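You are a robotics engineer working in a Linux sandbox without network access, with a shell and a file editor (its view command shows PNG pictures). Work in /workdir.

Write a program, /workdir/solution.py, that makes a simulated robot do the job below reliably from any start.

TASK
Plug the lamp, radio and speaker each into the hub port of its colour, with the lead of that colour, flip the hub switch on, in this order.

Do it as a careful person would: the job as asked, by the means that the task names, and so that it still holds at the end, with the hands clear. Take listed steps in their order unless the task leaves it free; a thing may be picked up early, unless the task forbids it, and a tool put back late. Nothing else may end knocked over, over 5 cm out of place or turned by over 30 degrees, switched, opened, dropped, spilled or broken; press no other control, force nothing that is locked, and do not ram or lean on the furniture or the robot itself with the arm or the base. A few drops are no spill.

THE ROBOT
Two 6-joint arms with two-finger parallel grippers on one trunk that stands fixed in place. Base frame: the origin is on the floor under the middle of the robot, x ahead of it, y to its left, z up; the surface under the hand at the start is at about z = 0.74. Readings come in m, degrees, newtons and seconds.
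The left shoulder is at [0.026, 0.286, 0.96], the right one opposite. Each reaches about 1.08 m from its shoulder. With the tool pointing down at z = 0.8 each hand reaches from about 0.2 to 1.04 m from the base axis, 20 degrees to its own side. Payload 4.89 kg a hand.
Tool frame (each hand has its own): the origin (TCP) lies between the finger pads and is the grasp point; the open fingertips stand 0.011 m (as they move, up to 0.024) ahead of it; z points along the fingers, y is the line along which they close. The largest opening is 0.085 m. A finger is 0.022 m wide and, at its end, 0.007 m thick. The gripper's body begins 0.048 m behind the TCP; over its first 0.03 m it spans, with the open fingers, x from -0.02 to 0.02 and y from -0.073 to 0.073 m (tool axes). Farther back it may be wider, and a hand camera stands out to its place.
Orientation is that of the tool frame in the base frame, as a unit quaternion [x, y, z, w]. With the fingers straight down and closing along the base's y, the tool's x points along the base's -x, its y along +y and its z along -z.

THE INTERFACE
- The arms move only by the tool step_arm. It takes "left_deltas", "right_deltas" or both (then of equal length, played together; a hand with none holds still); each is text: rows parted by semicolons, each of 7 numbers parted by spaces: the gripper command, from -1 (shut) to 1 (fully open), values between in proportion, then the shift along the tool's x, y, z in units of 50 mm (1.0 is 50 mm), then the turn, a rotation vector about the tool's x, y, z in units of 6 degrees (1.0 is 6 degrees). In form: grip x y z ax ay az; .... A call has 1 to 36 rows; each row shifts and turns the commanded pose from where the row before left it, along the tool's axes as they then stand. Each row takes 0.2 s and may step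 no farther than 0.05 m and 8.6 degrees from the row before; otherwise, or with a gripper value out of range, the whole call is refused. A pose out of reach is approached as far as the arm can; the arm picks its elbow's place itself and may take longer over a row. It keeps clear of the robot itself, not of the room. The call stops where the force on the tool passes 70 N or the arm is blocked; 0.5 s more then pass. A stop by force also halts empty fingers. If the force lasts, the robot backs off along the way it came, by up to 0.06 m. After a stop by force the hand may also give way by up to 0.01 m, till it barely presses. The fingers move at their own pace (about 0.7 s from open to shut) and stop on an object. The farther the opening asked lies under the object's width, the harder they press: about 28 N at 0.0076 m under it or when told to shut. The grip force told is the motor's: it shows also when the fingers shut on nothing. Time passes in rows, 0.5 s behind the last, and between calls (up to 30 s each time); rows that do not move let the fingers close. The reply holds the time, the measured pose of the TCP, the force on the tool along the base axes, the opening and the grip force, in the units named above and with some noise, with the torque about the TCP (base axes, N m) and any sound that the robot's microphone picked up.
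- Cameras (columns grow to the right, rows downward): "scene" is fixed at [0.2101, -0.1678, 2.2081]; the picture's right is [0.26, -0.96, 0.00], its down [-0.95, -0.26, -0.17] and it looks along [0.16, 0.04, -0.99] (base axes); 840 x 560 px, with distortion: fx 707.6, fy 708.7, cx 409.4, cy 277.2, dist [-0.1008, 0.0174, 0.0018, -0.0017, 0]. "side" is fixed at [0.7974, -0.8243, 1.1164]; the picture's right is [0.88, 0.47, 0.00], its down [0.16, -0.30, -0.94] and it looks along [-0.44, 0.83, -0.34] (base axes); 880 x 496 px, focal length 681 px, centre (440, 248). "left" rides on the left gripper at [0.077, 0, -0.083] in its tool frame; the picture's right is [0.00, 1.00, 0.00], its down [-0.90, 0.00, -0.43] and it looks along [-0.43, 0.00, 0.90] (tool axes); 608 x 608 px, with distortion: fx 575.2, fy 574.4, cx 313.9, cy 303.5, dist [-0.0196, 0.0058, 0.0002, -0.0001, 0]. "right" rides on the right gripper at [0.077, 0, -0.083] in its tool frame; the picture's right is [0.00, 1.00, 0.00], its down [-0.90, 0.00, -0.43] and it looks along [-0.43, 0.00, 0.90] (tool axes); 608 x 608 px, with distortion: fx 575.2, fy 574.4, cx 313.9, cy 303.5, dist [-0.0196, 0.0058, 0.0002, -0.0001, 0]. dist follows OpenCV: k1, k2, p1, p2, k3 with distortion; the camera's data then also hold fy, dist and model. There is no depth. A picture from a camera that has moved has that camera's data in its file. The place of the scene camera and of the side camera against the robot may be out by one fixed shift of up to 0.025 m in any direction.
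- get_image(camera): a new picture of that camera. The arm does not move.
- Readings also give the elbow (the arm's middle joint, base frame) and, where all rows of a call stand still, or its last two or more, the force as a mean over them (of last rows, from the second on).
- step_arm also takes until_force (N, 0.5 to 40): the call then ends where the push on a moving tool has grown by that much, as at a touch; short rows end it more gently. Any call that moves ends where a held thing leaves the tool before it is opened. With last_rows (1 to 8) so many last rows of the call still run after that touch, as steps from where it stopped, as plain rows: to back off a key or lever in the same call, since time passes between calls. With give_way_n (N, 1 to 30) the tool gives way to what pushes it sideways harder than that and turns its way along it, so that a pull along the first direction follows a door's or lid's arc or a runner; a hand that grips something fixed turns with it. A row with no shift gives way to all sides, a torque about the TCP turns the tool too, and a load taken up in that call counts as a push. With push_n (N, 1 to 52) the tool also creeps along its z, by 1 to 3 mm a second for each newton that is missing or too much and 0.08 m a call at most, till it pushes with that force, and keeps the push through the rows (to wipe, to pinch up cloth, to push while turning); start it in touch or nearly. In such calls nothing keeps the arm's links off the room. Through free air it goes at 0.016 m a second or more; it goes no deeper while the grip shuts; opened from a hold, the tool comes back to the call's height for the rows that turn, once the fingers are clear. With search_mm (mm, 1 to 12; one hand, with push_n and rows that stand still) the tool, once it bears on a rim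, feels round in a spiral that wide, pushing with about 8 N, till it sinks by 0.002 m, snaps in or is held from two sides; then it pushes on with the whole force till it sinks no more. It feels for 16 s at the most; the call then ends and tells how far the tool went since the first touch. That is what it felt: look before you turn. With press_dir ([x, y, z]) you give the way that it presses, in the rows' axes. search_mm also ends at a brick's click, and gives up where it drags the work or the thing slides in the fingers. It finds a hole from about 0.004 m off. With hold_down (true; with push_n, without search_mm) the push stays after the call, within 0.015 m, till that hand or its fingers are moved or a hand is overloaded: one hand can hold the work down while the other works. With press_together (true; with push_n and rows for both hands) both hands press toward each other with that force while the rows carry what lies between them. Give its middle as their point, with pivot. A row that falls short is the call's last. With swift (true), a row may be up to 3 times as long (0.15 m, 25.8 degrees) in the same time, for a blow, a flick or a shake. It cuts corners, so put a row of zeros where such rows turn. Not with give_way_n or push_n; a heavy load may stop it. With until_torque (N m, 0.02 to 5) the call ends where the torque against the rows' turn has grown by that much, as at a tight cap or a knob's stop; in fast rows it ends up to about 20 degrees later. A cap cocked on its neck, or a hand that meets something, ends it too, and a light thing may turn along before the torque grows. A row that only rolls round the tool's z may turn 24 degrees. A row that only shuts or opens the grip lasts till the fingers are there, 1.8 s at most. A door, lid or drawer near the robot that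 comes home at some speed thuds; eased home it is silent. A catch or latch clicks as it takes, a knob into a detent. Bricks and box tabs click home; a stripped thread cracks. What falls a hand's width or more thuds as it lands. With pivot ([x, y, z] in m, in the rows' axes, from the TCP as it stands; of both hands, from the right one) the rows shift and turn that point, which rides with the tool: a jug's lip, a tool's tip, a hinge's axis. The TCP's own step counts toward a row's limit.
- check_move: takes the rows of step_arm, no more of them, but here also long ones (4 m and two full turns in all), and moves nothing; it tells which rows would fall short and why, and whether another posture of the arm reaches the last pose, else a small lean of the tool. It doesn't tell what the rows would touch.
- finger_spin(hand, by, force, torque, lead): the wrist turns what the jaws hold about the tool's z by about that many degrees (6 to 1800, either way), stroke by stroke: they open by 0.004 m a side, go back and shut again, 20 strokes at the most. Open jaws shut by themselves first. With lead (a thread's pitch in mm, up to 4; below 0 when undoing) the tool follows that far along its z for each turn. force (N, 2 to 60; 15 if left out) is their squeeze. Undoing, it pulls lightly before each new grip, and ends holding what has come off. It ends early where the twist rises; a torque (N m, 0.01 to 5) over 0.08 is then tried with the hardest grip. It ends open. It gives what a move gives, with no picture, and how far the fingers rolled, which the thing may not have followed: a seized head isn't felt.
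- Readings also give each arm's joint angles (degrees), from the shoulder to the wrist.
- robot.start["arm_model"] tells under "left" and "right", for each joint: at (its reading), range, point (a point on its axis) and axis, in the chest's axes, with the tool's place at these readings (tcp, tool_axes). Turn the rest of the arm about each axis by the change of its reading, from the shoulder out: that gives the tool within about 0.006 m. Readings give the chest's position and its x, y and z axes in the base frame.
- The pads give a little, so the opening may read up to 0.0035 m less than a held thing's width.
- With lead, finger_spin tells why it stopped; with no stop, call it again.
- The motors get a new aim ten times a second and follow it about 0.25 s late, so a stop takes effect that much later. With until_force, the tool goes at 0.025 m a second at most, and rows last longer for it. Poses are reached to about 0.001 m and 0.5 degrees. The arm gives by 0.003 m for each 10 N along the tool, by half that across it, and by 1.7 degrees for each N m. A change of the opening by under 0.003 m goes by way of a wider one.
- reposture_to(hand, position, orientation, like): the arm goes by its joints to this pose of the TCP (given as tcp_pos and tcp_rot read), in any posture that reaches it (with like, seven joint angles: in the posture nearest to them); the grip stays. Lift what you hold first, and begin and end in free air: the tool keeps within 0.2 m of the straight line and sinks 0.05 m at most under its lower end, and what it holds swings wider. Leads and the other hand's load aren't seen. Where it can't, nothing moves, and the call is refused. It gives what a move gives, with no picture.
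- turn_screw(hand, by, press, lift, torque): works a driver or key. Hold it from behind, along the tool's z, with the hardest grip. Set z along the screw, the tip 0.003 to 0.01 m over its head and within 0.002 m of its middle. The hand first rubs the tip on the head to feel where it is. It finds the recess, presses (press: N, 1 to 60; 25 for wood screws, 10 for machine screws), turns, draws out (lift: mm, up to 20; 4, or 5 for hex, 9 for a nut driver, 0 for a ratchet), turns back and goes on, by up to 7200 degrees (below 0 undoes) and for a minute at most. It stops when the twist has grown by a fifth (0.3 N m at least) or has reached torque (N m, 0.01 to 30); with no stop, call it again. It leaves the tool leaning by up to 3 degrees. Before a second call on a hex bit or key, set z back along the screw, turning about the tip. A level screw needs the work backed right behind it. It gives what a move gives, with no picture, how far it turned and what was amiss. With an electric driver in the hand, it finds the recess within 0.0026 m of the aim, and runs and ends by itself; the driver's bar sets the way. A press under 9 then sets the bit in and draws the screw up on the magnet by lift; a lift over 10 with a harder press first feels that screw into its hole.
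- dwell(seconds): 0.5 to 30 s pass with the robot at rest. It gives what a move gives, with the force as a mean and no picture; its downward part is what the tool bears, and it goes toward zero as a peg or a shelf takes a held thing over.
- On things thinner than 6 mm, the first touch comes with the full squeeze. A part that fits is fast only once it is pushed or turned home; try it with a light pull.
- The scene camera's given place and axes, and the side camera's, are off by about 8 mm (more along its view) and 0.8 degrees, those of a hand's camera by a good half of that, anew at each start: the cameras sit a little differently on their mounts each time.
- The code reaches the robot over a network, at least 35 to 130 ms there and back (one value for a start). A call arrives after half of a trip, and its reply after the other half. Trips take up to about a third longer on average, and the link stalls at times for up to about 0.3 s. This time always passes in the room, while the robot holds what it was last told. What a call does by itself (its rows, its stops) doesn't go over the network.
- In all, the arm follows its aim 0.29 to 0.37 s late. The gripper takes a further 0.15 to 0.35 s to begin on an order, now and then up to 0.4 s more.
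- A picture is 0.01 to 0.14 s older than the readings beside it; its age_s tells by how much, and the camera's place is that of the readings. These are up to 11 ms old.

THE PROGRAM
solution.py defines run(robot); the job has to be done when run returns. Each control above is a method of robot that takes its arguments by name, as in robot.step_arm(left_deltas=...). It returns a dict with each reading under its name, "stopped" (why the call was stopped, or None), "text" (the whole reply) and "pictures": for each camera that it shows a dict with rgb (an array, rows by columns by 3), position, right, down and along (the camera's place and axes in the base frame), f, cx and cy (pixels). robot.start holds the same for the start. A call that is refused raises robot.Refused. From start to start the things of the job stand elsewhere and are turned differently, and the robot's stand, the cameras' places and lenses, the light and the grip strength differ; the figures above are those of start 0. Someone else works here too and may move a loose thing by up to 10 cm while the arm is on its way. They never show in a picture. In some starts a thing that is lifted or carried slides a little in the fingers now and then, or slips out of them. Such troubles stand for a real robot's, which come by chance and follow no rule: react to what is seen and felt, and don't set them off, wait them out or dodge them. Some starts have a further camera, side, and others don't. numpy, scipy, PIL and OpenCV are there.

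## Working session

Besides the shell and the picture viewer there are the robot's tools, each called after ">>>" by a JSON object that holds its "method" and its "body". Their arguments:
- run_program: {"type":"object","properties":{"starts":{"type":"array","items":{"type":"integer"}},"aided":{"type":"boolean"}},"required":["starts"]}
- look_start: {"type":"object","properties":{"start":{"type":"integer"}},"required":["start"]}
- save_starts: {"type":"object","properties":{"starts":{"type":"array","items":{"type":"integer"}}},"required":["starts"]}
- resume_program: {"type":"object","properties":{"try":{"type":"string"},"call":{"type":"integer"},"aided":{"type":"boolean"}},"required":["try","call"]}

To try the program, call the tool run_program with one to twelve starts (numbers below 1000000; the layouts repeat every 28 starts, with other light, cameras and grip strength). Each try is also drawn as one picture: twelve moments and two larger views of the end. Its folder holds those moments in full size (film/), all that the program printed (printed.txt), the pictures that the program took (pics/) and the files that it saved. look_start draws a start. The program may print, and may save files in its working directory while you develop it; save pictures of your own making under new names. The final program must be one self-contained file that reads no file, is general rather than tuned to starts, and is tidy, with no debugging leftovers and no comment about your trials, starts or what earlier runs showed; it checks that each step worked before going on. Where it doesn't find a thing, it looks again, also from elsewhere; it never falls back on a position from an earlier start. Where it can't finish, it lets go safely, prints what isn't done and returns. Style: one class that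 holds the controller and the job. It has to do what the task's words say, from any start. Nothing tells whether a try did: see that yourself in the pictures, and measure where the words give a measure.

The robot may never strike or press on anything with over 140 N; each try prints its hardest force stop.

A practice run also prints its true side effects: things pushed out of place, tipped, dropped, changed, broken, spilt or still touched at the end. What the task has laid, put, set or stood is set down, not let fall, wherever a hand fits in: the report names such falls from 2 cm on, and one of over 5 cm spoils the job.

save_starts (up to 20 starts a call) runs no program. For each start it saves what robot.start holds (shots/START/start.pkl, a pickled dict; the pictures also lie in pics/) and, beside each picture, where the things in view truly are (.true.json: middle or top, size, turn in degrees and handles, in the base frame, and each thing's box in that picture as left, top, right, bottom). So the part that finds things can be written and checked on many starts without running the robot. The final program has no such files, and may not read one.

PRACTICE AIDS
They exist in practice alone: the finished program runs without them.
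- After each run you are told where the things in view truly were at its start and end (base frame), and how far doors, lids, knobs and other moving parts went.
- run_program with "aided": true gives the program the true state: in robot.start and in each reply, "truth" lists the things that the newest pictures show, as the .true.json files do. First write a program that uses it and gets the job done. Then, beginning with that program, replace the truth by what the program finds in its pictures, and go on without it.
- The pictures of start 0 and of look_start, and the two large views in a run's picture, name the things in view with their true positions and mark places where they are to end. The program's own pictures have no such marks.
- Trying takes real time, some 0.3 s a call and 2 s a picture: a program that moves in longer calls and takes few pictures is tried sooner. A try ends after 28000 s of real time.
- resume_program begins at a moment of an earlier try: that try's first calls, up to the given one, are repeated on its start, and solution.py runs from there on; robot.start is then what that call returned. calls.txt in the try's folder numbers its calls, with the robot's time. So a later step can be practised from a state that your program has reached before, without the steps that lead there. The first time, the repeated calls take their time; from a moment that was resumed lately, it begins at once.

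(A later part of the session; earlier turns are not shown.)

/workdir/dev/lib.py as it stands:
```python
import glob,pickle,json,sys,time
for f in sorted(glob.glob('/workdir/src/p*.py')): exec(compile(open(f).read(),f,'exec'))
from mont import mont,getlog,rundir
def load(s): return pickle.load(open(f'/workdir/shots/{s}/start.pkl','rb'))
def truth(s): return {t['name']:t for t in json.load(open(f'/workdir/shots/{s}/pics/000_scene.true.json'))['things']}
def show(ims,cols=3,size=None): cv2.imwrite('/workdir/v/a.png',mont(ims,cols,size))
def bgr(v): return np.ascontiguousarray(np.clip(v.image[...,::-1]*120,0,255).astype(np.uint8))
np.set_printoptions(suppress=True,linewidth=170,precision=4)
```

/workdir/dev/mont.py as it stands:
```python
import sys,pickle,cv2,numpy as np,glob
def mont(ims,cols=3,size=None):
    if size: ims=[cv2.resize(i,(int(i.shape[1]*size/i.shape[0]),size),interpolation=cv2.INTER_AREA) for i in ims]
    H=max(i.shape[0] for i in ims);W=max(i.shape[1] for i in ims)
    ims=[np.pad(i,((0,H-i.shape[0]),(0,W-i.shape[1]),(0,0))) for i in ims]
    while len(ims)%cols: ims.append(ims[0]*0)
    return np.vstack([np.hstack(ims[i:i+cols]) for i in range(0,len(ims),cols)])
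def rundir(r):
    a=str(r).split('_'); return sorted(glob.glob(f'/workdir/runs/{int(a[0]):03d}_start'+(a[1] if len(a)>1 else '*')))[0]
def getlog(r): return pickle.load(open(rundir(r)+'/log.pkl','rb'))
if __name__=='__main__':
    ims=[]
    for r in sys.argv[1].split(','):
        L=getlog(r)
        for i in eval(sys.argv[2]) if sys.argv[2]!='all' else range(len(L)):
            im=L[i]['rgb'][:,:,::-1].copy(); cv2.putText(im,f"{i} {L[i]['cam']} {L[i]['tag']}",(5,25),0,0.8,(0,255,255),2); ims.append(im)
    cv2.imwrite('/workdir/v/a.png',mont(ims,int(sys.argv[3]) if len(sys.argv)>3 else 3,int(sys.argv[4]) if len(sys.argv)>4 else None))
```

```bash
cd /workdir && sed -n 1,360p src/p6_job.py
```

```text
# ---------------------------------------------------------------- the job

class Job:
    """The robot's controller and the steps of the job. A step that fails raises RuntimeError."""

    def __init__(self, robot):
        self.robot, self.now = robot, robot.start
        chest = np.array(self.now["chest position"]), self.now["chest axes"]
        self.arms = {hand: arm_from_model(self.now["arm_model"][hand], *chest) for hand in HANDS}
        self.mounts = {hand: inverse(self.tool(hand)) @ make_view(self.now["pictures"][hand]).pose for hand in HANDS}
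        self.opening = dict.fromkeys(HANDS, MAX_OPENING)
        self.table = 0.74
        self.hub = None
        self.devices = {}
        self.seated = {}
        self.held = {}
        self.overturned = set()
        self.scenes = []

    # ------------------------------------------------------------ readings and room

    def tool(self, hand):
        return motion(self.now[hand + "_tcp_pos"], Rotation.from_quat(self.now[hand + "_tcp_rot"]).as_rotvec())

    def joints(self, hand):
        return np.radians(self.now[hand + "_joint angles"])[self.arms[hand].keep]

    def width(self, hand):
        return self.now[hand + "_gripper_width"]

    def reaches(self, hand, *poses):
        return all(solve_arm(self.arms[hand], pose) is not None for pose in poses)

    def socket(self, colour, kind):
        """The frame of the socket that this plug belongs in."""
        return self.hub @ motion((0, PORTS[colour], 0)) if kind == "A" else self.devices[colour]

    def solids(self):
        """What stands on the table, as upright boxes (pose, low, high)."""
        if self.hub is None:
            return []
        boxes = [(self.hub, low, high) for low, high in HUB_BOXES]
        for pose in self.devices.values():
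            boxes.append((pose, (*np.negative(DEVICE_HALF), self.table - pose[2, 3]), (*DEVICE_HALF, 0.0)))
        for colour, kind in self.seated:
            boxes.append((self.socket(colour, kind), (-0.005, -0.008, 0.0), (0.005, 0.008, 0.03)))
        return boxes

    def lift_needed(self, points, beside, above):
        """How far these points have to rise to keep these margins from the table and what stands on it."""
        lift = self.table + above - points[:, 2].min()
        for pose, low, high in self.solids():
            local = place(inverse(pose), points)
            over = np.all((local[:, :2] > np.array(low[:2]) - beside) & (local[:, :2] < np.array(high[:2]) + beside), 1)
            if over.any():
                lift = max(lift, high[2] + above - local[over, 2].min())
        return lift

    def surface(self, view, pixel):
        """The point on the table, the hub or a device that a pixel shows."""
        hits = [on_level(view, [pixel], self.table)[0]]
        for pose, low, high in self.solids():
            hit = on_level(view, [pixel], pose[2, 3] + high[2])[0]
            local = place(inverse(pose), hit)[:2]
            if np.all((local > low[:2]) & (local < high[:2])):
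                hits.append(hit)
        return max(hits, key=lambda hit: hit[2])

    def bulk(self, hand):
        """Points of the hand and of the plug in it, in the tool frame."""
        points = [hand_points(self.width(hand)), hand_points(self.opening[hand])]
        if hand in self.held:
            points.append(place(self.held[hand].pose, plug_parts(self.held[hand].kind)[2][0]))
        return np.vstack(points)

    # ------------------------------------------------------------ moving

    def play(self, ways, **options):
        """Lead the hands through their poses; tell why that stopped early, if it did."""
        count = max(len(way) for way in ways.values())
        ways = {hand: [self.tool(hand)] + way + way[-1:] * (count - len(way)) for hand, way in ways.items()}
        for first in range(0, count, 36):
            rows = {hand + "_deltas": ";".join(row_text(way[i], way[i + 1], self.opening[hand])
                                               for i in range(first, min(first + 36, count)))
                    for hand, way in ways.items()}
            self.now = self.robot.step_arm(**rows, **options)
            if self.now["stopped"]:
                return self.now["stopped"]
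        return None

    def way(self, hand, stops, pace=0.048):
        """Poses through the stops: straight for the TCP, and turning the way the joints allow."""
        arm, joints, fine = self.arms[hand], self.joints(hand), [self.tool(hand)]
        poses = []
        for stop in stops:
            start, goal = fine[-1], solve_arm(arm, stop, 0)
            swing, fine = rotvec_of(inverse(start) @ stop), []
            for part in np.linspace(0, 1, 25):
                by_joints = goal is not None and 0 < part < 1 and np.abs(goal - joints).max() > 1.0
                pose = forward(arm, joints + (goal - joints) * part) if by_joints else start @ motion(rotvec=swing * part)
                pose[:3, 3] = start[:3, 3] + (stop - start)[:3, 3] * part
                fine.append(pose)
            rows = np.cumsum([0] + [max(np.divide(apart(a, b), (pace, 8.3))) + 1e-6 for a, b in zip(fine, fine[1:])])
            at = np.linspace(0, rows[-1], int(rows[-1]) + 2)[1:]
            turns = Slerp(rows, Rotation.from_matrix([pose[:3, :3] for pose in fine]))(at).as_rotvec()
            shifts = interp1d(rows, [pose[:3, 3] for pose in fine], axis=0)(at)
            poses += [motion(shift, rotvec) for shift, rotvec in zip(shifts, turns)]
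            joints = joints if goal is None else goal
        return poses

    def move(self, hand, *stops, pace=0.048):
        self.follow({hand: self.way(hand, stops, pace)})

    def follow(self, ways):
        stopped = self.play(ways)
        if stopped:
            raise RuntimeError(f"a move was stopped: {stopped}")

    def travel(self, **goals):
        """Take the hands to their goals over the top of whatever is between."""
        ways = {}
        for hand, goal in goals.items():
            start, carrying = self.tool(hand), hand in self.held
            if np.all(np.less(apart(start, goal), (0.003, 2))):
                continue
            bulk, margin = self.bulk(hand), 0.015 if carrying else 0.045
            lifts = [(self.lift_needed(place(pose, bulk), margin, margin), pose[2, 3]) for pose in [start] + self.way(hand, [goal])]
            top = max([0] + [height + lift for lift, height in lifts if lift > 0])
            stops = [raised(pose, top - pose[2, 3]) for pose in (start, goal) if top > pose[2, 3] + 0.002]
            ways[hand] = self.way(hand, stops + [goal], 0.035 if carrying else 0.048)
        if ways:
            self.follow({hand: way + way[-1:] for hand, way in ways.items()})

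    def settle(self, hand, goal, within=0.0005):
        """Go to a pose nearby and correct what the arm misses it by."""
        for _ in range(4):
            distance, turned = apart(self.tool(hand), goal)
            if distance < within and turned < 0.6:
                return
            self.move(hand, goal, pace=0.025)

    def feel(self, hand, goal, force):
        """Go slowly toward a pose; tell whether something was met on the way."""
        return bool(self.play({hand: self.way(hand, [goal], 0.005)}, until_force=force))

    def grip(self, hand, opening):
        self.opening[hand] = opening
        self.play({hand: [self.tool(hand)] * 2})

    def parked(self, hand):
        return pointing_down(PARKED[hand], 180)

    def bring(self, hand, goal):
        """Take one hand to work, with the other out of its way."""
        other = OTHER[hand]
        self.opening[other] = MAX_OPENING
        if np.linalg.norm((self.tool(other) - goal)[:2, 3]) < 0.25:
            self.travel(**{other: self.parked(other)})
        self.travel(**{hand: goal, other: self.parked(other)})

    # ------------------------------------------------------------ looking

    def look(self, hand, at=None):
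        """A picture from a hand's camera, with the pixels marked where a hand may hide the point `at`."""
        view = make_view(self.robot.get_image(camera=hand)["pictures"][hand], self.tool(hand) @ self.mounts[hand])
        parts = []
        for owner in HANDS:
            shapes = hand_parts(round(self.width(owner) * 1000))
            parts += [place(self.tool(owner), shape) for shape in (shapes[:-len(HAND_BOXES)] if owner == hand else shapes)]
        depth = np.inf if at is None else place(inverse(view.pose), at)[2] + 0.004
        view.blind = grown(outline_mask(view, parts, depth), 3)
        return view

    def viewpoint(self, hand, target, distance, sides, leans):
        """The first tool pose in reach and in the clear from which the camera faces the target, or None."""
        for side, lean in product(sides, leans):
            pose = pointing_down(np.zeros(3), side, lean)
            pose = shifted(pose, target - place(pose @ self.mounts[hand], (0, 0, distance)))
            if self.reaches(hand, pose) and self.lift_needed(place(pose, hand_points(MAX_OPENING)), 0.02, 0.02) <= 0:
                return pose
        return None

    def look_at(self, hands, target, distance, sides, leans):
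        """A picture of the target by the first of these hands that gets there, or None."""
        for hand in hands:
            pose = self.viewpoint(hand, target, distance, sides, leans)
            if pose is not None:
                self.opening[hand] = MAX_OPENING
                self.bring(hand, pose)
                return self.look(hand)
        return None

    def overview(self, spot):
        """A picture of the table round a spot from high above."""
        hands = HANDS if spot[1] > 0.02 else HANDS[::-1]
        view = self.look_at(hands, np.array([spot[0], spot[1], self.table]), 0.46, [180], (20, 10, 0, -10))
        if view is not None and self.hub is not None:
            self.scenes = [view] + self.scenes[:2]
            self.note_devices(view)
        return view

    def overviews(self, near):
        """Overviews of the whole table, beginning with the nearest to this spot."""
        spots = place(self.hub, np.column_stack([OVERVIEWS, np.zeros(len(OVERVIEWS))]))
        for spot in sorted(spots, key=lambda spot: np.linalg.norm((spot - near)[:2])):
            view = self.overview(spot)
            if view is not None:
                yield view

    def note_devices(self, view):
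        """Take down where the devices in view stand; tell which of them were seen."""
        hub = outline_mask(view, [place(self.hub, box_corners(*box)) for box in HUB_BOXES])
        seen = []
        for colour in DEVICES:
            sockets = find_sockets(view, colour, self.table, hub)
            if len(sockets) == 1 and (colour, "C") not in self.seated:
                self.devices[colour] = sockets[0]
                seen.append(colour)
        return seen

    def find_hub(self):
        for picture in self.now["pictures"].values():
            hub = find_hub(make_view(picture), self.table + HUB_HEIGHT)[0]
            if hub is not None:
                return hub
        for x, y in product((0.68, 0.82, 0.5), (0.08, -0.15, 0.3)):
            view = self.overview((x, y))
            hub = None if view is None else find_hub(view, self.table + HUB_HEIGHT)[0]
            if hub is not None:
                return hub
        raise RuntimeError("the hub was not found")

    def calibrate(self):
        """Find the hub, and from its ports, seen from all round, how the cameras sit on the hands."""
        hub, sightings = self.find_hub(), []
        aslant = (10, 0, -10, 20, 30)
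        for hand in HANDS:
            for sides, leans in (([180], (20, 10, 0, -10)), ([100, 120], aslant), ([180], (-25,)), ([260, 240], aslant)):
                view = self.look_at([hand], hub[:3, 3], 0.21, sides, leans)
                pose, pixels = (None, None) if view is None else find_hub(view, self.table + HUB_HEIGHT)
                if pose is not None:
                    hub = pose
                    sightings.append((hand, view, pixels))
            if sum(sighting[0] == hand for sighting in sightings) < 3:
                raise RuntimeError("the hub's ports were not seen from enough sides")
        hub, offsets, miss = fit_cameras(sightings, hub)
        if miss > 1.2:
            raise RuntimeError("the pictures of the hub disagree")
        self.hub, self.table = hub, hub[2, 3] - HUB_HEIGHT
        self.mounts = {hand: self.mounts[hand] @ offsets[hand] for hand in HANDS}

    def port_mask(self, view):
        rim = rim_points(PATCH[0] + 0.002, PATCH[1] + 0.002)[0]
        rim = box_corners(rim.min(0), rim.max(0))
        return outline_mask(view, [place(self.socket(colour, "A"), rim) for colour in PORTS])

    def fixed_colour(self, view, colour):
        """The pixels in which this colour belongs to the hub, a device or a plug that is home."""
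        solids = [place(self.socket(*key), box_corners((-0.007, -0.011, 0), (0.007, 0.011, 0.028)))
                  for key in self.seated if key[0] == colour]
        if colour in self.devices:
            pose = self.devices[colour]
            solids.append(place(pose, box_corners((-0.032, -0.031, self.table - pose[2, 3]), (0.032, 0.031, 0))))
        return self.port_mask(view) | outline_mask(view, solids)

    def plug_in_view(self, view, colour, kind):
        """The best match for this plug, lying on the table or on the hub, or None."""
        top = outline_mask(view, [place(self.hub, box_corners(HUB_BOXES[0][0][:2] + (0,), HUB_BOXES[0][1]))])
        fits = []
        for level, elsewhere in ((self.table, top), (self.hub[2, 3], ~grown(top, 0.012 * level_scale(view, self.table)))):
            for fit in find_plugs(view, colour, level, self.fixed_colour(view, colour) | elsewhere):
                fit.level = level
                fits.append(fit)
        return max((fit for fit in fits if fit.kind == kind and fit.match > 0.7), key=lambda fit: fit.match, default=None)

    def find_plug(self, colour, kind):
        """A plug where it lies; after a vain search the likeliest match at the end of its cable, or None."""
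        doubtful = []
        for view in self.overviews(place(self.hub, OVERVIEWS[kind == "C"] + (0,))):
            fit = self.plug_in_view(view, colour, kind)
            if fit is not None and fit.match > 0.88:
                return fit
            if fit is not None and self.has_cable(view, colour, body_middle(kind, fit.pose)):
                doubtful.append(fit)
        return max(doubtful, key=lambda fit: fit.match, default=None)

    def has_cable(self, view, colour, point):
        scale = pixels_per_metre(view, point)
        spots = cable_spots(view.masks[colour] & ~self.fixed_colour(view, colour), scale)
        return sum(np.linalg.norm(pixel - project(view, point)) < 0.045 * scale for pixel, _ in spots) >= 3

    def find_device(self, colour):
        if colour not in self.devices:
            for _ in self.overviews(self.socket(colour, "A")[:3, 3] + (0.05, 2 * PORTS[colour], 0)):
                if colour in self.devices:
                    return
            raise RuntimeError(f"the {DEVICES[colour].name}'s socket was not found")

    def look_at_held(self, holder, hands):
        held = self.held[holder]
        return [self.look(hand, body_middle(held.kind, self.tool(holder) @ held.pose)) for hand in hands]

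    def measure_held(self, hand):
        """Check with both cameras how the plug sits in the fingers."""
        held, tool, views = self.held[hand], self.tool(hand), self.look_at_held(hand, HANDS)
        plug = fit_held(views, held.colour, held.kind, tool @ held.pose, tool[:3, 1])
        if max(plug_match(view, held.colour, held.kind, plug) for view in views) < 0.7:
            raise RuntimeError("the plug is not seen in the fingers")
        held.pose = between_pads(inverse(tool) @ plug)
        held.seen = self.held_pixel(hand, views[HANDS.index(hand)])

    def held_pixel(self, hand, view):
        """Where the plug's body shows in the picture of the hand that holds it."""
        held, tool = self.held[hand], self.tool(hand)
        key_on_plug(view, held.colour, held.kind, tool @ held.pose)
        plug = fit_plug([view], held.colour, held.kind, tool @ held.pose, tool[:3, 1], (0.3, 0.6, 4, 0.5, 0.5, 0.5))
        return project(view, body_middle(held.kind, plug))

    # ------------------------------------------------------------ picking a plug up

    def shell_grip(self, kind, plug):
        """The tool pose and the width at which a hand pinches a lying plug's shell from above."""
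        toward = bearing(plug[:3, 2])
        width = width_along(PLUGS[kind].shell, plug, heading(toward + 90))
        origin = plug[:3, 3] + heading(toward) * 0.012
        origin[2] = place(plug, (0, 0, 0.004))[2] - 0.0045 + fingertip(width)
        return pointing_down(origin, toward), width

    def on_ground(self, grip, width):
        """This grip with its fingertips just clear of what is under them; None if that lifts it too far."""
        points = np.vstack([hand_points(width), hand_points(width + 0.009)])
        lift = self.lift_needed(place(grip, points), 0.0015, 0.0006)
        return raised(grip, max(lift, 0)) if lift < 0.0035 else None

    def clutter(self, view, grip, opening, own):
        """The area of coloured things, other than the pixels `own`, on which the fingers would come down."""
        half, tips = opening / 2 + 0.007, fingertip(opening)
        ground = outline_mask(view, [place(grip, box_corners((-0.0115, -half, tips - 0.003), (0.0115, half, tips)))])
        return np.sum(ground & coloured(view) & ~own & ~self.port_mask(view)) / pixels_per_metre(view, grip[:3, 3]) ** 2

    def own_pixels(self, view, colour, plug):
        near = outline_mask(view, [place(plug, box_corners((-0.007, -0.011, -0.035), (0.007, 0.011, 0.012)))])
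        return near & grown(view.masks[colour], 4)

    def clear_grip(self, view, colour, kind, plug):
        """The shell grip and its width, if the fingers have room there; else None."""
        grip, width = self.shell_grip(kind, plug)
        grip = self.on_ground(grip, width)
        if grip is None or abs(plug[2, 2]) > 0.35 or \
                self.clutter(view, grip, width + 0.009, self.own_pixels(view, colour, plug)) > 5e-6:
            return None
        return grip, width

    def pinch(self, hand, grip, width, opening):
        """Come down on something of this width and shut the fingers on it."""
        self.grip(hand, opening)
        self.settle(hand, raised(grip, 0.009), 0.0007)
        self.feel(hand, grip, 4)
        if self.tool(hand)[2, 3] > grip[2, 3] + 0.002:
            raise RuntimeError("the fingers met something on the way down")
```

```bash
cd /workdir && sed -n 360,700p src/p6_job.py; cat dev/harness.py dev/mk.py dev/see.py; ls runs runs/013_start0
```

```text
            raise RuntimeError("the fingers met something on the way down")
        self.grip(hand, 0.0)
        if not max(width - 0.003, 0.0008) < self.width(hand) < width + 0.0025:
            raise RuntimeError("the fingers did not shut on it")

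    def pick(self, hand, colour, kind, lying, above):
        """Pick a plug up by its shell, which leaves its body free for the other hand."""
        self.opening[hand] = 0.05
        self.move(hand, raised(self.shell_grip(kind, lying.pose)[0], 0.035))
        near = self.look(hand)
        key_on_plug(near, colour, kind, lying.pose)
        plug = fit_lying([above, near], colour, kind, lying.pose, lying.level)
        if plug_match(near, colour, kind, plug) < 0.8:
            raise RuntimeError("the plug has moved")
        grip, width = self.shell_grip(kind, plug)
        grip = self.on_ground(grip, width)
        if grip is None:
            raise RuntimeError("there is no room for the fingers")
        self.pinch(hand, grip, width, width + 0.009)
        self.held[hand] = SimpleNamespace(colour=colour, kind=kind, side=0, lean=0, trail=0.0,
                                          pose=between_pads(inverse(self.tool(hand)) @ plug))

    # ------------------------------------------------------------ laying a plug in a better place

    def room_round(self, spots, colour):
        """How far these spots on the table are from anything but the lead of this colour."""
        room = np.full(len(spots), 0.015)
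        for view in self.scenes[::-1]:
            foreign = opened(coloured(view) & ~grown(view.masks[colour], 3), 1)
            distance = cv2.distanceTransform((~foreign).astype(np.uint8), cv2.DIST_L2, 3)
            pixels = project(view, spots)
            seen = sample(grown(view.blind, 20), pixels, 1.0) < 0.5
            room[seen] = sample(distance, pixels)[seen] / level_scale(view, self.table)
        for pose, low, high in self.solids():
            local = place(inverse(pose), spots)[:, :2]
            room = np.minimum(room, np.linalg.norm(local - np.clip(local, low[:2], high[:2]), axis=1) - 0.015)
        return room

    def laying_way(self, hand, held, start):
        """Tool poses that lay the plug on the table where it has room and can be picked up, or None."""
        fast = [self.socket(*key)[:3, 3] for key in self.seated if key[0] == held.colour]
        far_end = fast[0] if fast else place(self.hub, (-0.12, -0.35 if held.kind == "A" else 0.25, 0))
        spots = place(self.hub, [(x, y, -HUB_HEIGHT) for x, y in
                                 product(np.arange(-0.27, -0.06, 0.015), np.arange(-0.21, 0.15, 0.015))])
        length = np.linalg.norm((spots - far_end)[:, :2], axis=1)
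        cost = 0.15 * np.linalg.norm(spots - start[:3, 3], axis=1) - np.minimum(self.room_round(spots, held.colour), 0.05)
        if fast:
            cost += 0.15 * np.abs(length - 0.18) + (length > 0.23)
        for spot, twist in product(spots[np.argsort(cost)[:120]], (0, 35, -35, 70, -70)):
            toward = bearing(spot - far_end) + twist
            end = pointing_down(np.zeros(3), toward + held.side, held.lean)
            end = shifted(end, spot - heading(toward) * (held.trail + 0.006) - (end @ held.pose)[:3, 3])
            points = np.vstack([hand_points(0.012), hand_points(0.03), place(held.pose, plug_parts(held.kind)[2][0])])
            lift = self.lift_needed(place(end, points), 0.01, 0.001)
            end = raised(end, lift)
            touch = shifted(end, heading(toward) * (held.trail + 0.015) + UP * (min(held.trail, 0.1) + 0.015))
            plug = lying_plug(held.kind, spot, toward, self.table)
            if lift < 0.015 and self.reaches(hand, touch, end) and self.pickers(held.colour, held.kind, plug):
                return touch, end
        return None

    def set_down(self, hand):
        """Lay down what the hand holds, drawing it backward so that the cable trails behind the plug."""
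        held = self.held[hand]
        way = self.laying_way(hand, held, self.tool(hand))
        if way is None:
            raise RuntimeError("there is no place to lay the plug")
        touch, end = way
        height = self.table + 0.075 + min(held.trail, 0.08)
        self.move(hand, raised(self.tool(hand), max(height - self.tool(hand)[2, 3], 0.01)), pace=0.02)
        self.travel(**{hand: raised(touch, max(height - touch[2, 3], 0))})
        self.move(hand, touch, raised(end, 0.005), pace=0.015)
        self.feel(hand, end, 3)
        self.let_go(hand)

    def let_go(self, hand):
        self.grip(hand, min(self.width(hand) + 0.012, MAX_OPENING))
        self.held.pop(hand, None)
        self.move(hand, raised(self.tool(hand), 0.05), pace=0.015)

    def lead_grips(self, view, colour, kind, near, plug):
        """Ways to take hold of a lead near one of its ends, as (cost, point, bearing toward that end, width)."""
        offers, scale = [], level_scale(view, self.table)
        mask = view.masks[colour] & ~self.fixed_colour(view, colour)
        if plug is not None:
            toward = bearing(plug[:3, 2])
            offers.append((0.0, body_middle(kind, plug), toward, width_along(PLUGS[kind].body, plug, heading(toward + 90))))
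        for pixel, along in cable_spots(mask, scale):
            point = self.surface(view, pixel) + UP * CABLE_RADIUS
            point = on_level(view, [pixel], point[2])[0]
            way = on_level(view, [pixel + 5 * along], point[2])[0] - point
            distance = np.linalg.norm(point - near)
            if distance > 0.026 or plug is None:
                offers.append((distance, point, bearing(way * np.sign(way @ (near - point) + 1e-9)), 2 * CABLE_RADIUS))
        return sorted(offers, key=lambda offer: offer[0])

    def relay(self, colour, kind, view, near, plug):
        """Take a lead by its plug or cable and lay that end down in a better place."""
        own, plans = grown(view.masks[colour], 4), []
        for distance, point, toward, width in self.lead_grips(view, colour, kind, near, plug)[:40]:
            opening = width + 0.011
            grip = self.on_ground(pointing_down(point + UP * (fingertip(width) - 0.004), toward), width + 0.002)
            if grip is not None:
                cost = distance + 1500 * self.clutter(view, grip, opening + 0.002, own)
                plans.append((cost, distance, grip[:3, 3], point, toward, width, opening))
        for _, distance, origin, point, toward, width, opening in sorted(plans, key=lambda plan: plan[0])[:8]:
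            for hand, side in product(self.hands_for(point), (0, 180)):
                grip = pointing_down(origin, toward + side)
                held = SimpleNamespace(colour=colour, kind=kind, side=side, lean=0, trail=distance,
                                       pose=inverse(grip) @ frame(point, heading(toward), UP))
                way = self.laying_way(hand, held, grip) if self.reaches(hand, grip, raised(grip, 0.1)) else None
                if way and abs(solve_arm(self.arms[hand], grip)[5] - solve_arm(self.arms[hand], way[1])[5]) < 3.3:
                    self.opening[hand] = opening
                    self.bring(hand, raised(grip, 0.05))
                    self.pinch(hand, grip, width, opening)
                    self.held[hand] = held
                    return self.set_down(hand)
        raise RuntimeError("the lead cannot be taken hold of")

    def hands_for(self, point):
        return HANDS if point[1] > 0 else HANDS[::-1]

    # ------------------------------------------------------------ from hand to hand

    def body_grip(self, kind, plug, across):
        """The tool pose and the width at which a hand holds a plug's body from behind, its camera on top."""
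        width = width_along(PLUGS[kind].body, plug, across)
        closing = plug[:3, int(width == PLUGS[kind].body[1])]
        side = np.cross(closing, plug[:3, 2])
        return frame(place(plug, (0, 0, -0.0035 - fingertip(width))), plug[:3, 2], side * np.sign(side[2])), width

    def meeting_pose(self, giver, near):
        """Where the giver holds the plug out, in front of the hub, so that both hands get there."""
        toward = 90 if giver == "left" else 270
        offers = [(np.hypot(x + 0.12, y) + abs(twist) / 400, x, y, twist) for x, y, twist in
                  product((-0.12, -0.16, -0.2), np.arange(-0.16, 0.17, 0.04), (0, 25, -25))]
        for _, x, y, twist in sorted(offers):
            spot = np.array([self.hub[0, 3] + x, near[1] + y, self.table + 0.115])
            pose = pointing_down(spot, toward + twist, -45)
            taker = pointing_down(place(pose, (-0.04, 0, 0.021)), toward + twist, 45)
            if self.reaches(giver, pose, pose @ motion((0, 0, -0.09))) and \
                    self.reaches(OTHER[giver], taker, taker @ motion((0, 0, -0.05))):
                return pose
        raise RuntimeError("the hands cannot meet")

    def hand_over(self, giver, near):
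        """Pass the plug to the other hand, which takes it so that it points out between the fingers."""
        taker, held = OTHER[giver], self.held[giver]
        meeting, back = self.meeting_pose(giver, near), motion((0.008, 0, -0.04))
        self.move(giver, raised(self.tool(giver), 0.05), pace=0.02)
        self.travel(**{giver: meeting})
        self.opening[taker] = 0.042
        self.travel(**{taker: self.body_grip(held.kind, meeting @ held.pose, meeting[:3, 1])[0] @ back})
        self.measure_held(giver)
        grip, width = self.body_grip(held.kind, self.tool(giver) @ held.pose, meeting[:3, 1])
        if not 65 < np.degrees(np.arccos(grip[:3, 2] @ meeting[:3, 2])) < 125:
            raise RuntimeError("the plug has turned in the fingers")
        self.move(taker, grip @ motion((0, 0, -0.02)), grip @ motion((0, 0, -0.002)), pace=0.02)
        self.settle(taker, grip, 0.0007)
        self.grip(taker, 0.0)
        if not -0.003 < self.width(taker) - width < 0.002:
            self.grip(taker, 0.042)
            self.move(taker, grip @ back)
            raise RuntimeError("the second hand did not shut on the plug's body")
        held.pose, held.lean = between_pads(inverse(self.tool(taker)) @ self.tool(giver) @ held.pose), 45
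        self.held = {taker: held}
        self.grip(giver, 0.045)
        self.move(giver, self.tool(giver) @ motion((0.005, 0, -0.035)))
        held.showing = {hand: self.tool(hand) for hand in HANDS}
        self.inspect(taker)

    def inspect(self, hand):
        """With the hands as they stood after the handover, check the plug and send the free hand away."""
        other = OTHER[hand]
        self.measure_held(hand)
        self.opening[other] = MAX_OPENING
        self.move(other, self.tool(other) @ motion((0, 0, -0.05)), self.parked(other))

    # ------------------------------------------------------------ plugging in

    def over_socket(self, socket, kind, facing, in_hand, height):
        """The tool pose that holds a plug's tip this high over a socket, facing along or against its x."""
        origin = socket[:3, 3] + UP * (height + PLUGS[kind].shell[2])
        return frame(origin, -UP, socket[:3, 0] * facing) @ inverse(in_hand)

    def facings(self, hand, colour, kind, in_hand):
        """The ways round in which this hand gets the plug into its socket, the likelier first."""
        socket, found = self.socket(colour, kind), {}
        for facing in (1, -1) if colour in self.overturned else (-1, 1):
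            poses = [self.over_socket(socket, kind, facing, in_hand, height) for height in (0.03, -0.012)]
            if self.reaches(hand, *poses):
                found[facing] = poses[0][0, 0]
            elif kind == "A" and not found:
                return []
        return list(found) if kind == "A" else sorted(found, key=found.get)[:1]

    def pickers(self, colour, kind, plug):
        """The hands that get at a lying plug while the other one gets at its socket."""
        grip = self.shell_grip(kind, plug)[0]
        in_hand = inverse(self.body_grip(kind, plug @ motion(rotvec=(0, 0.01, 0)), grip[:3, 1])[0]) @ plug
        return [hand for hand in (HANDS if plug[1, 2] > 0 else HANDS[::-1])
                if self.reaches(hand, grip, raised(grip, 0.08)) and self.facings(OTHER[hand], colour, kind, in_hand)]

    def aim(self, hand, facing):
        """Hold the plug over its socket and check that neither has moved."""
        held = self.held[hand]
        colour, kind = held.colour, held.kind
        for _ in range(3):
            self.travel(**{hand: self.over_socket(self.socket(colour, kind), kind, facing, held.pose, 0.025)})
            view = self.look_at_held(hand, [hand])[0]
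            if kind == "C" and colour not in self.note_devices(view):
                del self.devices[colour]
                raise RuntimeError("the socket is not where it was")
            if np.linalg.norm(self.held_pixel(hand, view) - held.seen) < 6:
                return
            self.travel(**{hand: held.showing[hand]})
            self.opening[OTHER[hand]] = 0.045
            self.travel(**{OTHER[hand]: held.showing[OTHER[hand]] @ motion((0, 0, -0.01))})
            self.inspect(hand)
        raise RuntimeError("the plug keeps sliding in the fingers")

    def insert(self, hand):
        """Push the plug in the hand home; one that fits only one way round is turned if it has to be."""
        held = self.held[hand]
        colour, kind = held.colour, held.kind
        for facing in self.facings(hand, colour, kind, held.pose):
            self.aim(hand, facing)
            socket = self.socket(colour, kind)
            self.settle(hand, self.over_socket(socket, kind, facing, held.pose, 0.003), 0.0006)
            self.play({hand: [self.tool(hand)] * 3}, push_n=20, search_mm=3)
            plug = self.tool(hand) @ held.pose
            if "snap" in self.now["text"] and plug[2, 3] - socket[2, 3] < 0.004:
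                self.seated[colour, kind] = plug
                self.let_go(hand)
                self.opening[hand] = 0.04
                self.move(hand, raised(self.tool(hand), 0.03), pace=0.015)
                return
            self.move(hand, raised(self.tool(hand), 0.025), pace=0.01)
            if kind == "A":
                self.overturned ^= {colour}
        raise RuntimeError("the plug did not go in")

    def clear_socket(self, colour, kind):
        pass

    def attempt(self, colour, kind):
        """One go at a plug: it ends in its socket, or in a place where it is easier to pick up."""
        if kind == "C":
            self.find_device(colour)
        lying = self.find_plug(colour, kind)
        if lying is None:
            raise RuntimeError("the plug was not found")
        self.clear_socket(colour, kind)
        near, toward = body_middle(kind, lying.pose), bearing(lying.pose[:3, 2])
        pickers = self.pickers(colour, kind, lying.pose)
        above = self.look_at(pickers + list(self.hands_for(near)), near, 0.2, [toward, toward + 180, 180], (22, 10, 0, -10))
        if above is None:
            raise RuntimeError("the plug is out of reach")
        seen = self.plug_in_view(above, colour, kind)
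        if seen is None and lying.match > 0.88:
            raise RuntimeError("the plug is not where it was")
        plug = seen.pose if seen is not None and seen.match > 0.88 else None
        if plug is None or not pickers or not self.clear_grip(above, colour, kind, plug):
            return self.relay(colour, kind, above, near, plug)
        self.pick(pickers[0], colour, kind, seen, above)
        self.hand_over(pickers[0], (self.socket(colour, kind) + self.socket(colour, "A"))[:3, 3] / 2)
        self.insert(OTHER[pickers[0]])

    def recover(self):
        """After a step has failed: lay down what is still held, and open the hands."""
        for hand in sorted(HANDS, key=lambda hand: hand in self.held):
            try:
                if hand in self.held and self.width(hand) > 0.001:
                    self.set_down(hand)
            except RuntimeError as trouble:
                print(f"  while laying the plug down: {trouble}")
            try:
                if self.opening[hand] < 0.035:
                    self.let_go(hand)
                self.opening[hand] = MAX_OPENING if self.tool(hand)[2, 3] > self.table + 0.12 else self.opening[hand]
                self.travel(**{hand: self.parked(hand)})
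            except RuntimeError as trouble:
                print(f"  while clearing the {hand} hand: {trouble}")

    def connect(self, colour, kind):
        for _ in range(7):
            try:
                self.attempt(colour, kind)
            except RuntimeError as trouble:
                print(f"{colour} USB-{kind} plug: {trouble}")
                self.recover()
            if (colour, kind) in self.seated:
                return
        raise RuntimeError(f"the {colour} USB-{kind} plug could not be plugged in")

    # ------------------------------------------------------------ the switch

    def switch_on(self):
        rocker = place(self.hub, (0, SWITCH, 0))
        self.look_at(self.hands_for(rocker), rocker, 0.2, [270, 90], (-10, 0, 10))
        for hand, side in product(self.hands_for(rocker), (270, 90)):
            press = pointing_down(place(self.hub, (0.0125, SWITCH, 0.0007 + fingertip(0))), side)
            if self.reaches(hand, press, raised(press, 0.1)):
                break
        self.opening[hand] = 0.0
        self.bring(hand, raised(press, 0.06))
        self.settle(hand, raised(press, 0.014), 0.001)
        for force in (2, 8):
            self.feel(hand, press, force)
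            print(self.tool(hand)[2, 3] - press[2, 3], self.now["text"][-80:])
        self.move(hand, raised(press, 0.06), pace=0.02)
        self.look_at(self.hands_for(rocker), rocker, 0.2, [270, 90], (-10, 0, 10))

    def run(self):
        if self.hub is None:
            self.calibrate()
        for colour, kind in product(PORTS, PLUGS):
            if (colour, kind) not in self.seated:
                self.connect(colour, kind)
        self.switch_on()
        self.travel(**{hand: self.parked(hand) for hand in HANDS})
        self.overview(place(self.hub, (0.02, 0.04, 0)))
        self.overview(place(self.hub, (0.02, -0.15, 0)))


def run(robot):
    Job(robot).run()


# ================================================================ development harness
import pickle, time, base64, traceback, zlib
RESUME = None
STOP_AFTER = None
LOG, LINES, SNAPS, STACK, FITS = [], [], [], [], []
STATE = ('mounts', 'opening', 'table', 'hub', 'devices', 'seated', 'held', 'overturned', 'arms')
T0 = time.time()
class Wrap:
    def __init__(s, r): s.r = r; s.start = r.start; s.n = 0; s.Refused = r.Refused; s.t = 0; s.truth = {}; s.last = r.start
    def __getattr__(s, name):
        def f(**k):
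            s.n += 1
            o = getattr(s.r, name)(**k)
            s.t = o.get('time', s.t)
            if name == 'get_image':
                p = dict(o['pictures'][k['camera']]); p['cam'] = k['camera']; p['tag'] = STACK[-1] if STACK else ''
                p['read'] = {a: b for a, b in s.last.items() if a not in ('pictures', 'text')}; p['fits'] = []; p['call'] = s.n
                p['rgb'] = cv2.imencode('.png', p['rgb'])[1]
                p['truth'] = {t['name']: t for t in o.get('truth', [])}
                LOG.append(p)
            else:
                s.last = o
                extra = [l for l in o['text'].splitlines() if 'heard' in l]
                opts = {a: b for a, b in k.items() if 'deltas' not in a}
                if o.get('stopped') or extra or 'push_n' in opts:
                    say('!', *opts.values(), (o.get('stopped') or '').replace('stopped in row', '').replace('; the commanded pose is now the measured one', '').replace('it sank and bears again, or is held from two sides', 'sank'), *extra, *[np.round(o[h + '_contact_force']).tolist() for h in HANDS if h + '_deltas' in k])
            return o
        return f
def say(*a): LINES.append('%3d %5.1f p%-2d ' % (W.n, W.t, len(LOG)) + ' ' * len(STACK) + ' '.join(str(x) for x in a))
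def short(x):
    if isinstance(x, np.ndarray) and x.shape == (4, 4):
        return '<%.1f %.1f %.1f z%.0f/%.1f x%.0f>' % (*x[:3, 3] * 1e3, bearing(x[:3, 2]), np.degrees(np.arcsin(np.clip(x[2, 2], -1, 1))), bearing(x[:3, 0]))
    if isinstance(x, np.ndarray): return str(np.round(x, 3).tolist()) if x.size < 7 else 'arr'
    if isinstance(x, (list, tuple)): return '[' + ' '.join(short(i) for i in x[:4]) + ']'
    if isinstance(x, SimpleNamespace): return 'view' if hasattr(x, 'image') else short(list(vars(x).values()))
    if isinstance(x, float): return '%.4f' % x
    return str(x)
def traced(name, fn):
    def f(self, *a, **k):
        if name in SNAP_AT:
            SNAPS.append((W.n, name, short(a), pickle.dumps({s: getattr(self, s) for s in STATE if hasattr(self, s)})))
        if name not in QUIET: say(name, *[short(x) for x in a])
        STACK.append(name)
        try: o = fn(self, *a, **k)
        except RuntimeError as e:
            STACK.pop()
            if not getattr(e, 'said', 0): say('X', name, e); e.said = 1
            raise
        STACK.pop()
        if name in QUIET or o is not None: say('=', name, short(o), *([short(h.pose) for h in self.held.values()] if name == 'measure_held' else []))
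        if STOP_AFTER and STOP_AFTER(name, a): raise KeyboardInterrupt
        return o
    return f
SNAP_AT = ('switch_on', 'attempt')
QUIET = ('plug_in_view', 'clear_grip', 'held_pixel', 'measure_held')
SKIP = ('tool joints width reaches socket solids lift_needed bulk play way move follow travel settle feel grip parked bring look viewpoint '
        'look_at overviews overview note_devices shell_grip body_grip look_at_held over_socket run __init__ meeting_pose surface port_mask fixed_colour has_cable on_ground clutter own_pixels room_round laying_way lead_grips hands_for facings pickers connect let_go inspect pinch find_hub').split()
for _n, _f in list(vars(Job).items()):
    if callable(_f) and _n not in SKIP and not _n.startswith('_'): setattr(Job, _n, traced(_n, _f))
_look = Job.look
def _look2(self, *a, **k):
    v = _look(self, *a, **k); v.log = LOG[-1]; v.log['pose'] = v.pose; v.log['blind'] = np.packbits(v.blind); return v
Job.look = _look2
_match = plug_match
def plug_match(view, colour, kind, pose):
    m = _match(view, colour, kind, pose)
    if hasattr(view, 'log'): view.log['fits'].append((colour, kind, pose, m))
    return m
_fc = fit_cameras
def fit_cameras(*a):
    o = _fc(*a); say('calib', short(o[0]), '%.2f' % o[2], len(a[0])); return o
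_grip = Job.grip
def _grip2(self, hand, opening):
    _grip(self, hand, opening)
    if opening == 0: say('shut', hand, '%.1f' % (self.width(hand) * 1e3), self.now[hand + '_finger_force'], short(self.tool(hand)))
Job.grip = _grip2
def run(robot):
    global W
    W = Wrap(robot)
    try:
        if RESUME:
            job = Job.__new__(Job); job.robot = W; job.scenes = []; W.n = RESUME[0]; job.now = robot.start if 'left_tcp_pos' in robot.start else W.dwell(seconds=0.5)
            vars(job).update(pickle.loads(zlib.decompress(base64.b64decode(RESUME[1]))))
            DEV(job)
        else:
            DEV(Job(W))
    except KeyboardInterrupt: pass
    except Exception as e:
        LINES.append('' if isinstance(e, RuntimeError) else traceback.format_exc(limit=-3)); print('ended by', repr(e))
    finally:
        say('real %.0f s' % (time.time() - T0))
        open('trace.txt', 'w').write('\n'.join(LINES) + '\n')
        pickle.dump(LOG, open('log.pkl', 'wb')); pickle.dump(SNAPS, open('snaps.pkl', 'wb'))
_lah = Job.look_at_held
def _lah2(self, hand, hands):
    views = _lah(self, hand, hands); h = self.held[hand]; pose = self.tool(hand) @ h.pose
    for v in views: v.log['prior'] = (h.colour, h.kind, pose, hand)
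    t = views[-1].log['truth'].get(f'{h.colour} lead usb-{h.kind.lower()} plug')
    if t:
        c = place(pose, (0, 0, PLUGS[h.kind].shell[2] - t['size'][2] / 2))
        say('truth', np.round(pose[:3, :3].T @ (t['centre'] - c) * 1e3, 1), 'tilt %.0f' % (t['tilt'] - 90 - np.degrees(np.arcsin(pose[2, 2]))))
    return views
Job.look_at_held = _lah2
def DEV(job): job.run()
"""mk.py [final] | [run_start call] [extra.py]"""
import sys,glob,pickle,base64,zlib
sys.path.insert(0,'/workdir/dev')
from mont import rundir
s=''.join(open(f).read() for f in sorted(glob.glob('/workdir/src/p*.py')))
a=sys.argv[1:]
if a!=['final']:
    s+=open('/workdir/dev/harness.py').read()
    extra=[x for x in a if x.endswith('.py')]; a=[x for x in a if x not in extra]
    if a:
        sn=[x for x in pickle.load(open(rundir(a[0])+'/snaps.pkl','rb')) if x[0]==int(a[1])][0]
        s+='RESUME = (%d, %r)\n'%(sn[0],base64.b64encode(zlib.compress(sn[3])).decode()); print(rundir(a[0]),sn[:3])
    for x in extra: s+=open(x).read()
compile(s,'s','exec'); open('/workdir/solution.py','w').write(s)
"""see.py run_start [idx expr] [cols] [size] [z] : logged pictures with fits; z = zoom on the last fit"""
from lib import *
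def getL(r):
    L=getlog(r)
    for p in L:
        if p['rgb'].ndim<3: p['rgb']=cv2.imdecode(p['rgb'],1)
    return L
def view_of(p):
    v=make_view(p,p.get('pose'))
    if 'blind' in p: v.blind=np.unpackbits(p['blind'])[:v.value.size].reshape(v.value.shape)>0
    return v
def zoom(v,kind,pose,half=0.03,n=400):
    sc=pixels_per_metre(v,pose[:3,3]); c=project(v,place(pose,(0,0,-0.005)))
    g=np.stack(np.meshgrid(np.linspace(-half,half,n),np.linspace(-half,half,n)),-1)*sc+c
    im=np.ascontiguousarray(np.clip(cv2.remap(v.image,g.astype(np.float32),None,cv2.INTER_CUBIC)[...,::-1]*150,0,255).astype(np.uint8))
    d=colour_distance(v,kind,pose,g.reshape(-1,2)).reshape(n,n); sh=part_distances(v,kind,pose,g.reshape(-1,2))[2].reshape(n,n)
    px=2*half*sc/n
    im[np.abs(sh)<0.5*px]=(255,255,0); im[np.abs(d)<0.5*px]=(0,255,0)
    bl=sample(v.blind,g)>0.5; im[bl^grown(bl,1)]=(255,0,255)
    return im
if __name__=='__main__':
    a=sys.argv[1:]; z='z' in a; a=[x for x in a if x!='z']; ims=[]
    for spec in a[0].split('+'):
      r,idx=(spec.split(':',1)+['all'])[:2]
      L=getL(r)
      for i in (range(len(L)) if idx=='all' else eval('np.r_[%s]'%idx)):
        p=L[i]; v=view_of(p); t=f"{r} {i%len(L)} {p['cam'][0]} {p['tag']}"
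        if z and p['fits']:
            c,k,pose,m=p['fits'][-1]; im=zoom(v,k,pose); t+=' %.2f'%m
        else:
            im=np.clip(v.image[...,::-1]*140,0,255).astype(np.uint8).copy(); im[v.blind^grown(v.blind,1)]=(255,0,255)
            if z: im=cv2.resize(im,(400,400),interpolation=cv2.INTER_AREA)
        cv2.putText(im,t,(3,20),0,0.5 if z else 0.75,(255,255,255),1 if z else 2); ims.append(im)
    show(ims,int(a[1]) if len(a)>1 else 4,int(a[2]) if len(a)>2 else 400)
runs:
003_start26
004_start0
005_start0
006_start0
007_start0
008_start0
009_start19
009_start26
009_start4
010_start0
011_start0
012_start0
012_start14
013_start0
013_start13
013_start19
013_start4

runs/013_start0:
calls.txt
film
film.png
log.pkl
pics
printed.txt
snaps.pkl
solution.py
trace.txt
```

```bash
cd /workdir && cut -c1-170 runs/013_start0/trace.txt
```

```text
  0   0.0 p0  calibrate
 17  28.2 p8   calib <644.9 20.0 769.9 z0/90.0 x-0> 0.34 8
 17  28.2 p8  attempt red A
 17  28.2 p8   find_plug red A
 20  34.5 p9    = plug_in_view [A <508.2 70.2 743.9 z92/-0.4 x21> 0.9958 0.7399]
 20  34.5 p9   = find_plug [A <508.2 70.2 743.9 z92/-0.4 x21> 0.9958 0.7399]
 20  34.5 p9   clear_socket red A
 22  38.2 p10  = plug_in_view [A <509.0 69.8 743.7 z91/-0.8 x37> 0.9730 0.7399]
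 22  38.2 p10  = clear_grip [<508.7 81.8 764.8 z0/-90.0 x91> 0.0120]
 22  38.2 p10  pick left red A [A <509.0 69.8 743.7 z91/-0.8 x37> 0.9730 0.7399] view
 30  47.5 p11   shut left 12.0 28.0 <508.3 82.0 765.7 z-134/-89.5 x92>
 30  47.5 p11  hand_over left [0.645, 0.06, 0.77]
 35  54.4 p13    truth [-0.2 -0.3 -0.3] tilt 0
 35  54.4 p13    = held_pixel [298.73, 478.174]
 35  54.4 p13   = measure_held None <-12.1 -0.0 21.8 z0/-0.4 x180>
 38  58.9 p13   shut right 15.7 27.6 <524.4 16.2 866.9 z90/-44.2 x91>
 42  61.4 p15    truth [-0.7  0.4 -0.9] tilt 0
 42  61.4 p15    = held_pixel [318.5, 436.779]
 42  61.4 p15   = measure_held None <-0.4 0.0 27.6 z180/89.9 x-0>
 43  65.9 p15  insert right
 43  65.9 p15   aim right -1
 45  69.5 p16    truth [ 0.2 -0.5 -0.4] tilt 1
 45  69.5 p16    = held_pixel [318.134, 435.432]
 50  77.3 p16   ! 20 3  3 (right hand): sank heard: snap [-0.0, 1.0, 1.0]
 53  81.5 p16 attempt red C
 53  81.5 p16  find_device red
 53  81.5 p16  find_plug red C
 55  83.9 p17   = plug_in_view [C <537.8 -245.8 742.9 z-113/-0.1 x162> 0.9936 0.7399]
 55  83.9 p17  = find_plug [C <537.8 -245.8 742.9 z-113/-0.1 x162> 0.9936 0.7399]
 55  83.9 p17  clear_socket red C
 57  88.6 p18  = plug_in_view [C <536.9 -245.0 742.8 z-113/-1.0 x-132> 0.9917 0.7399]
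 57  88.6 p18  = clear_grip [<532.3 -256.1 764.8 z0/-90.0 x-113> 0.0080]
 57  88.6 p18  pick right red C [C <536.9 -245.0 742.8 z-113/-1.0 x-132> 0.9917 0.7399] view
 62  95.2 p19   ! 4  2 (right hand): the force on the tool changed by as much as was asked; the commanded pose now lies on the row's line, as far along as the tool got [-
 63  96.7 p19   shut right 8.5 27.4 <532.4 -256.9 764.4 z-147/-90.0 x-113>
 63  96.7 p19  hand_over right [0.642, 0.119, 0.785]
 68 104.6 p21    truth [ 1.1 -0.3 -0.5] tilt 0
 68 104.6 p21    = held_pixel [317.133, 499.955]
 68 104.6 p21   = measure_held None <-12.2 -0.0 21.6 z-0/0.0 x0>
 74 112.0 p21   shut left 11.0 28.2 <524.2 162.9 868.4 z-90/-45.3 x-90>
 78 114.5 p23    truth [-0.1  0.2 -0.2] tilt 0
 78 114.5 p23    = held_pixel [297.722, 410.629]
 78 114.5 p23   = measure_held None <-0.0 0.0 26.7 z-0/89.9 x0>
 79 119.0 p23  insert left
 79 119.0 p23   aim left 1
 81 122.8 p24    truth [ 1.1  0.4 -0.4] tilt 1
 81 122.8 p24    = held_pixel [301.524, 410.875]
 86 134.6 p24   ! 20 3  3 (left hand): sank heard: snap [-0.0, -0.0, 2.0]
 89 138.8 p24 attempt yellow A
 89 138.8 p24  find_plug yellow A
 90 141.1 p24   !  heard: thud [1.0, 1.0, -1.0]
 91 141.1 p25   = plug_in_view [A <577.4 74.6 743.9 z98/-0.0 x-172> 0.9755 0.7399]
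 91 141.1 p25  = find_plug [A <577.4 74.6 743.9 z98/-0.0 x-172> 0.9755 0.7399]
 91 141.1 p25  clear_socket yellow A
 93 144.8 p26  = plug_in_view [A <578.7 74.9 743.6 z99/-1.3 x82> 0.9929 0.7399]
 93 144.8 p26  = clear_grip [<576.9 86.7 764.8 z0/-90.0 x99> 0.0120]
 93 144.8 p26  pick left yellow A [A <578.7 74.9 743.6 z99/-1.3 x82> 0.9929 0.7399] view
100 152.4 p27   ! 4  2 (left hand): the force on the tool changed by as much as was asked; the commanded pose now lies on the row's line, as far along as the tool got [0.
101 153.9 p27   shut left 11.9 28.1 <576.8 86.6 764.2 z-131/-89.9 x99>
101 153.9 p27  hand_over left [0.645, 0.02, 0.77]
106 160.8 p29    truth [-0.1  0.2  0.4] tilt -0
106 160.8 p29    = held_pixel [303.039, 482.547]
106 160.8 p29   = measure_held None <-11.9 0.0 20.3 z-0/-0.1 x180>
109 165.3 p29   shut right 15.7 27.6 <525.7 -21.9 870.7 z90/-44.8 x90>
113 167.9 p31    truth [-0.3  0.2  1.2] tilt -0
113 167.9 p31    = held_pixel [323.16, 437.167]
113 167.9 p31   = measure_held None <-0.9 0.0 27.6 z180/89.9 x0>
114 172.3 p31  insert right
114 172.3 p31   aim right -1
116 175.7 p32    truth [-0.7 -0.   0.9] tilt -0
116 175.7 p32    = held_pixel [316.357, 435.858]
120 183.0 p34     truth [-0.5 -0.3  0.3] tilt -0
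120 183.0 p34     = held_pixel [322.591, 437.268]
120 183.0 p34    = measure_held None <-0.9 0.0 27.6 z180/89.9 x0>
123 191.1 p35    truth [-0.1  0.2  0.2] tilt 1
123 191.1 p35    = held_pixel [317.151, 436.001]
126 197.7 p35   ! 20 3  3 (right hand): sank heard: snap [-1.0, 1.0, 2.0]
129 201.9 p35 attempt yellow C
129 201.9 p35  find_device yellow
129 201.9 p35  find_plug yellow C
131 204.0 p36   = plug_in_view [C <637.4 -254.1 745.3 z-79/0.0 x11> 0.9655 0.7399]
131 204.0 p36  = find_plug [C <637.4 -254.1 745.3 z-79/0.0 x11> 0.9655 0.7399]
131 204.0 p36  clear_socket yellow C
133 208.6 p37  = plug_in_view [C <636.0 -252.2 745.0 z-80/-1.3 x10> 0.9700 0.7399]
133 208.6 p37  = clear_grip [<638.2 -264.0 764.8 z0/-90.0 x-80> 0.0025]
133 208.6 p37  pick right yellow C [C <636.0 -252.2 745.0 z-80/-1.3 x10> 0.9700 0.7399] view
139 216.5 p38   ! 4  2 (right hand): the force on the tool changed by as much as was asked; the commanded pose now lies on the row's line, as far along as the tool got [-
140 218.0 p38   shut right 2.7 22.3 <638.0 -265.3 764.3 z-130/-89.7 x-80>
140 218.0 p38  hand_over right [0.7, -0.016, 0.781]
145 225.5 p40    truth [0.6 1.  0.2] tilt 6
145 225.5 p40    = held_pixel [323.731, 533.088]
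145 225.5 p40   = measure_held None <-12.9 -0.0 19.0 z-0/0.2 x-90>
148 230.3 p40   shut left 5.8 26.8 <525.7 26.4 870.7 z-90/-45.1 x-91>
152 233.0 p42    truth [-0.7  1.1  0.3] tilt 6
152 233.0 p42    = held_pixel [297.431, 400.023]
152 233.0 p42   = measure_held None <0.1 0.0 28.0 z-180/89.9 x-90>
153 239.1 p42  insert left
153 239.1 p42   aim left -1
155 243.9 p43    truth [0.2 1.3 0.9] tilt 7
155 243.9 p43   X aim the socket is not where it was
155 243.9 p43 recover
155 243.9 p43  set_down left
Traceback (most recent call last):
  File "solution.py", line 1280, in insert
    self.aim(hand, facing)
    ~~~~~~~~^^^^^^^^^^^^^^
  File "solution.py", line 1426, in f
    try: o = fn(self, *a, **k)
             ~~^^^^^^^^^^^^^^^
  File "solution.py", line 1266, in aim
    raise RuntimeError("the socket is not where it was")
RuntimeError: the socket is not where it was

During handling of the above exception, another exception occurred:

Traceback (most recent call last):
  File "solution.py", line 1255, in pickers
    if self.reaches(hand, grip, raised(grip, 0.08)) and self.facings(OTHER[hand], colour, kind, in_hand)]
                                                        ~~~~~~~~~~~~^^^^^^^^^^^^^^^^^^^^^^^^^^^^^^^^^^^^
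  File "solution.py", line 1241, in facings
    socket, found = self.socket(colour, kind), {}
                    ~~~~~~~~~~~^^^^^^^^^^^^^^
  File "solution.py", line 730, in socket
    return self.hub @ motion((0, PORTS[colour], 0)) if kind == "A" else self.devices[colour]
                                                                        ~~~~~~~~~~~~^^^^^^^^
KeyError: 'yellow'

155 243.9 p43   real 593 s
```

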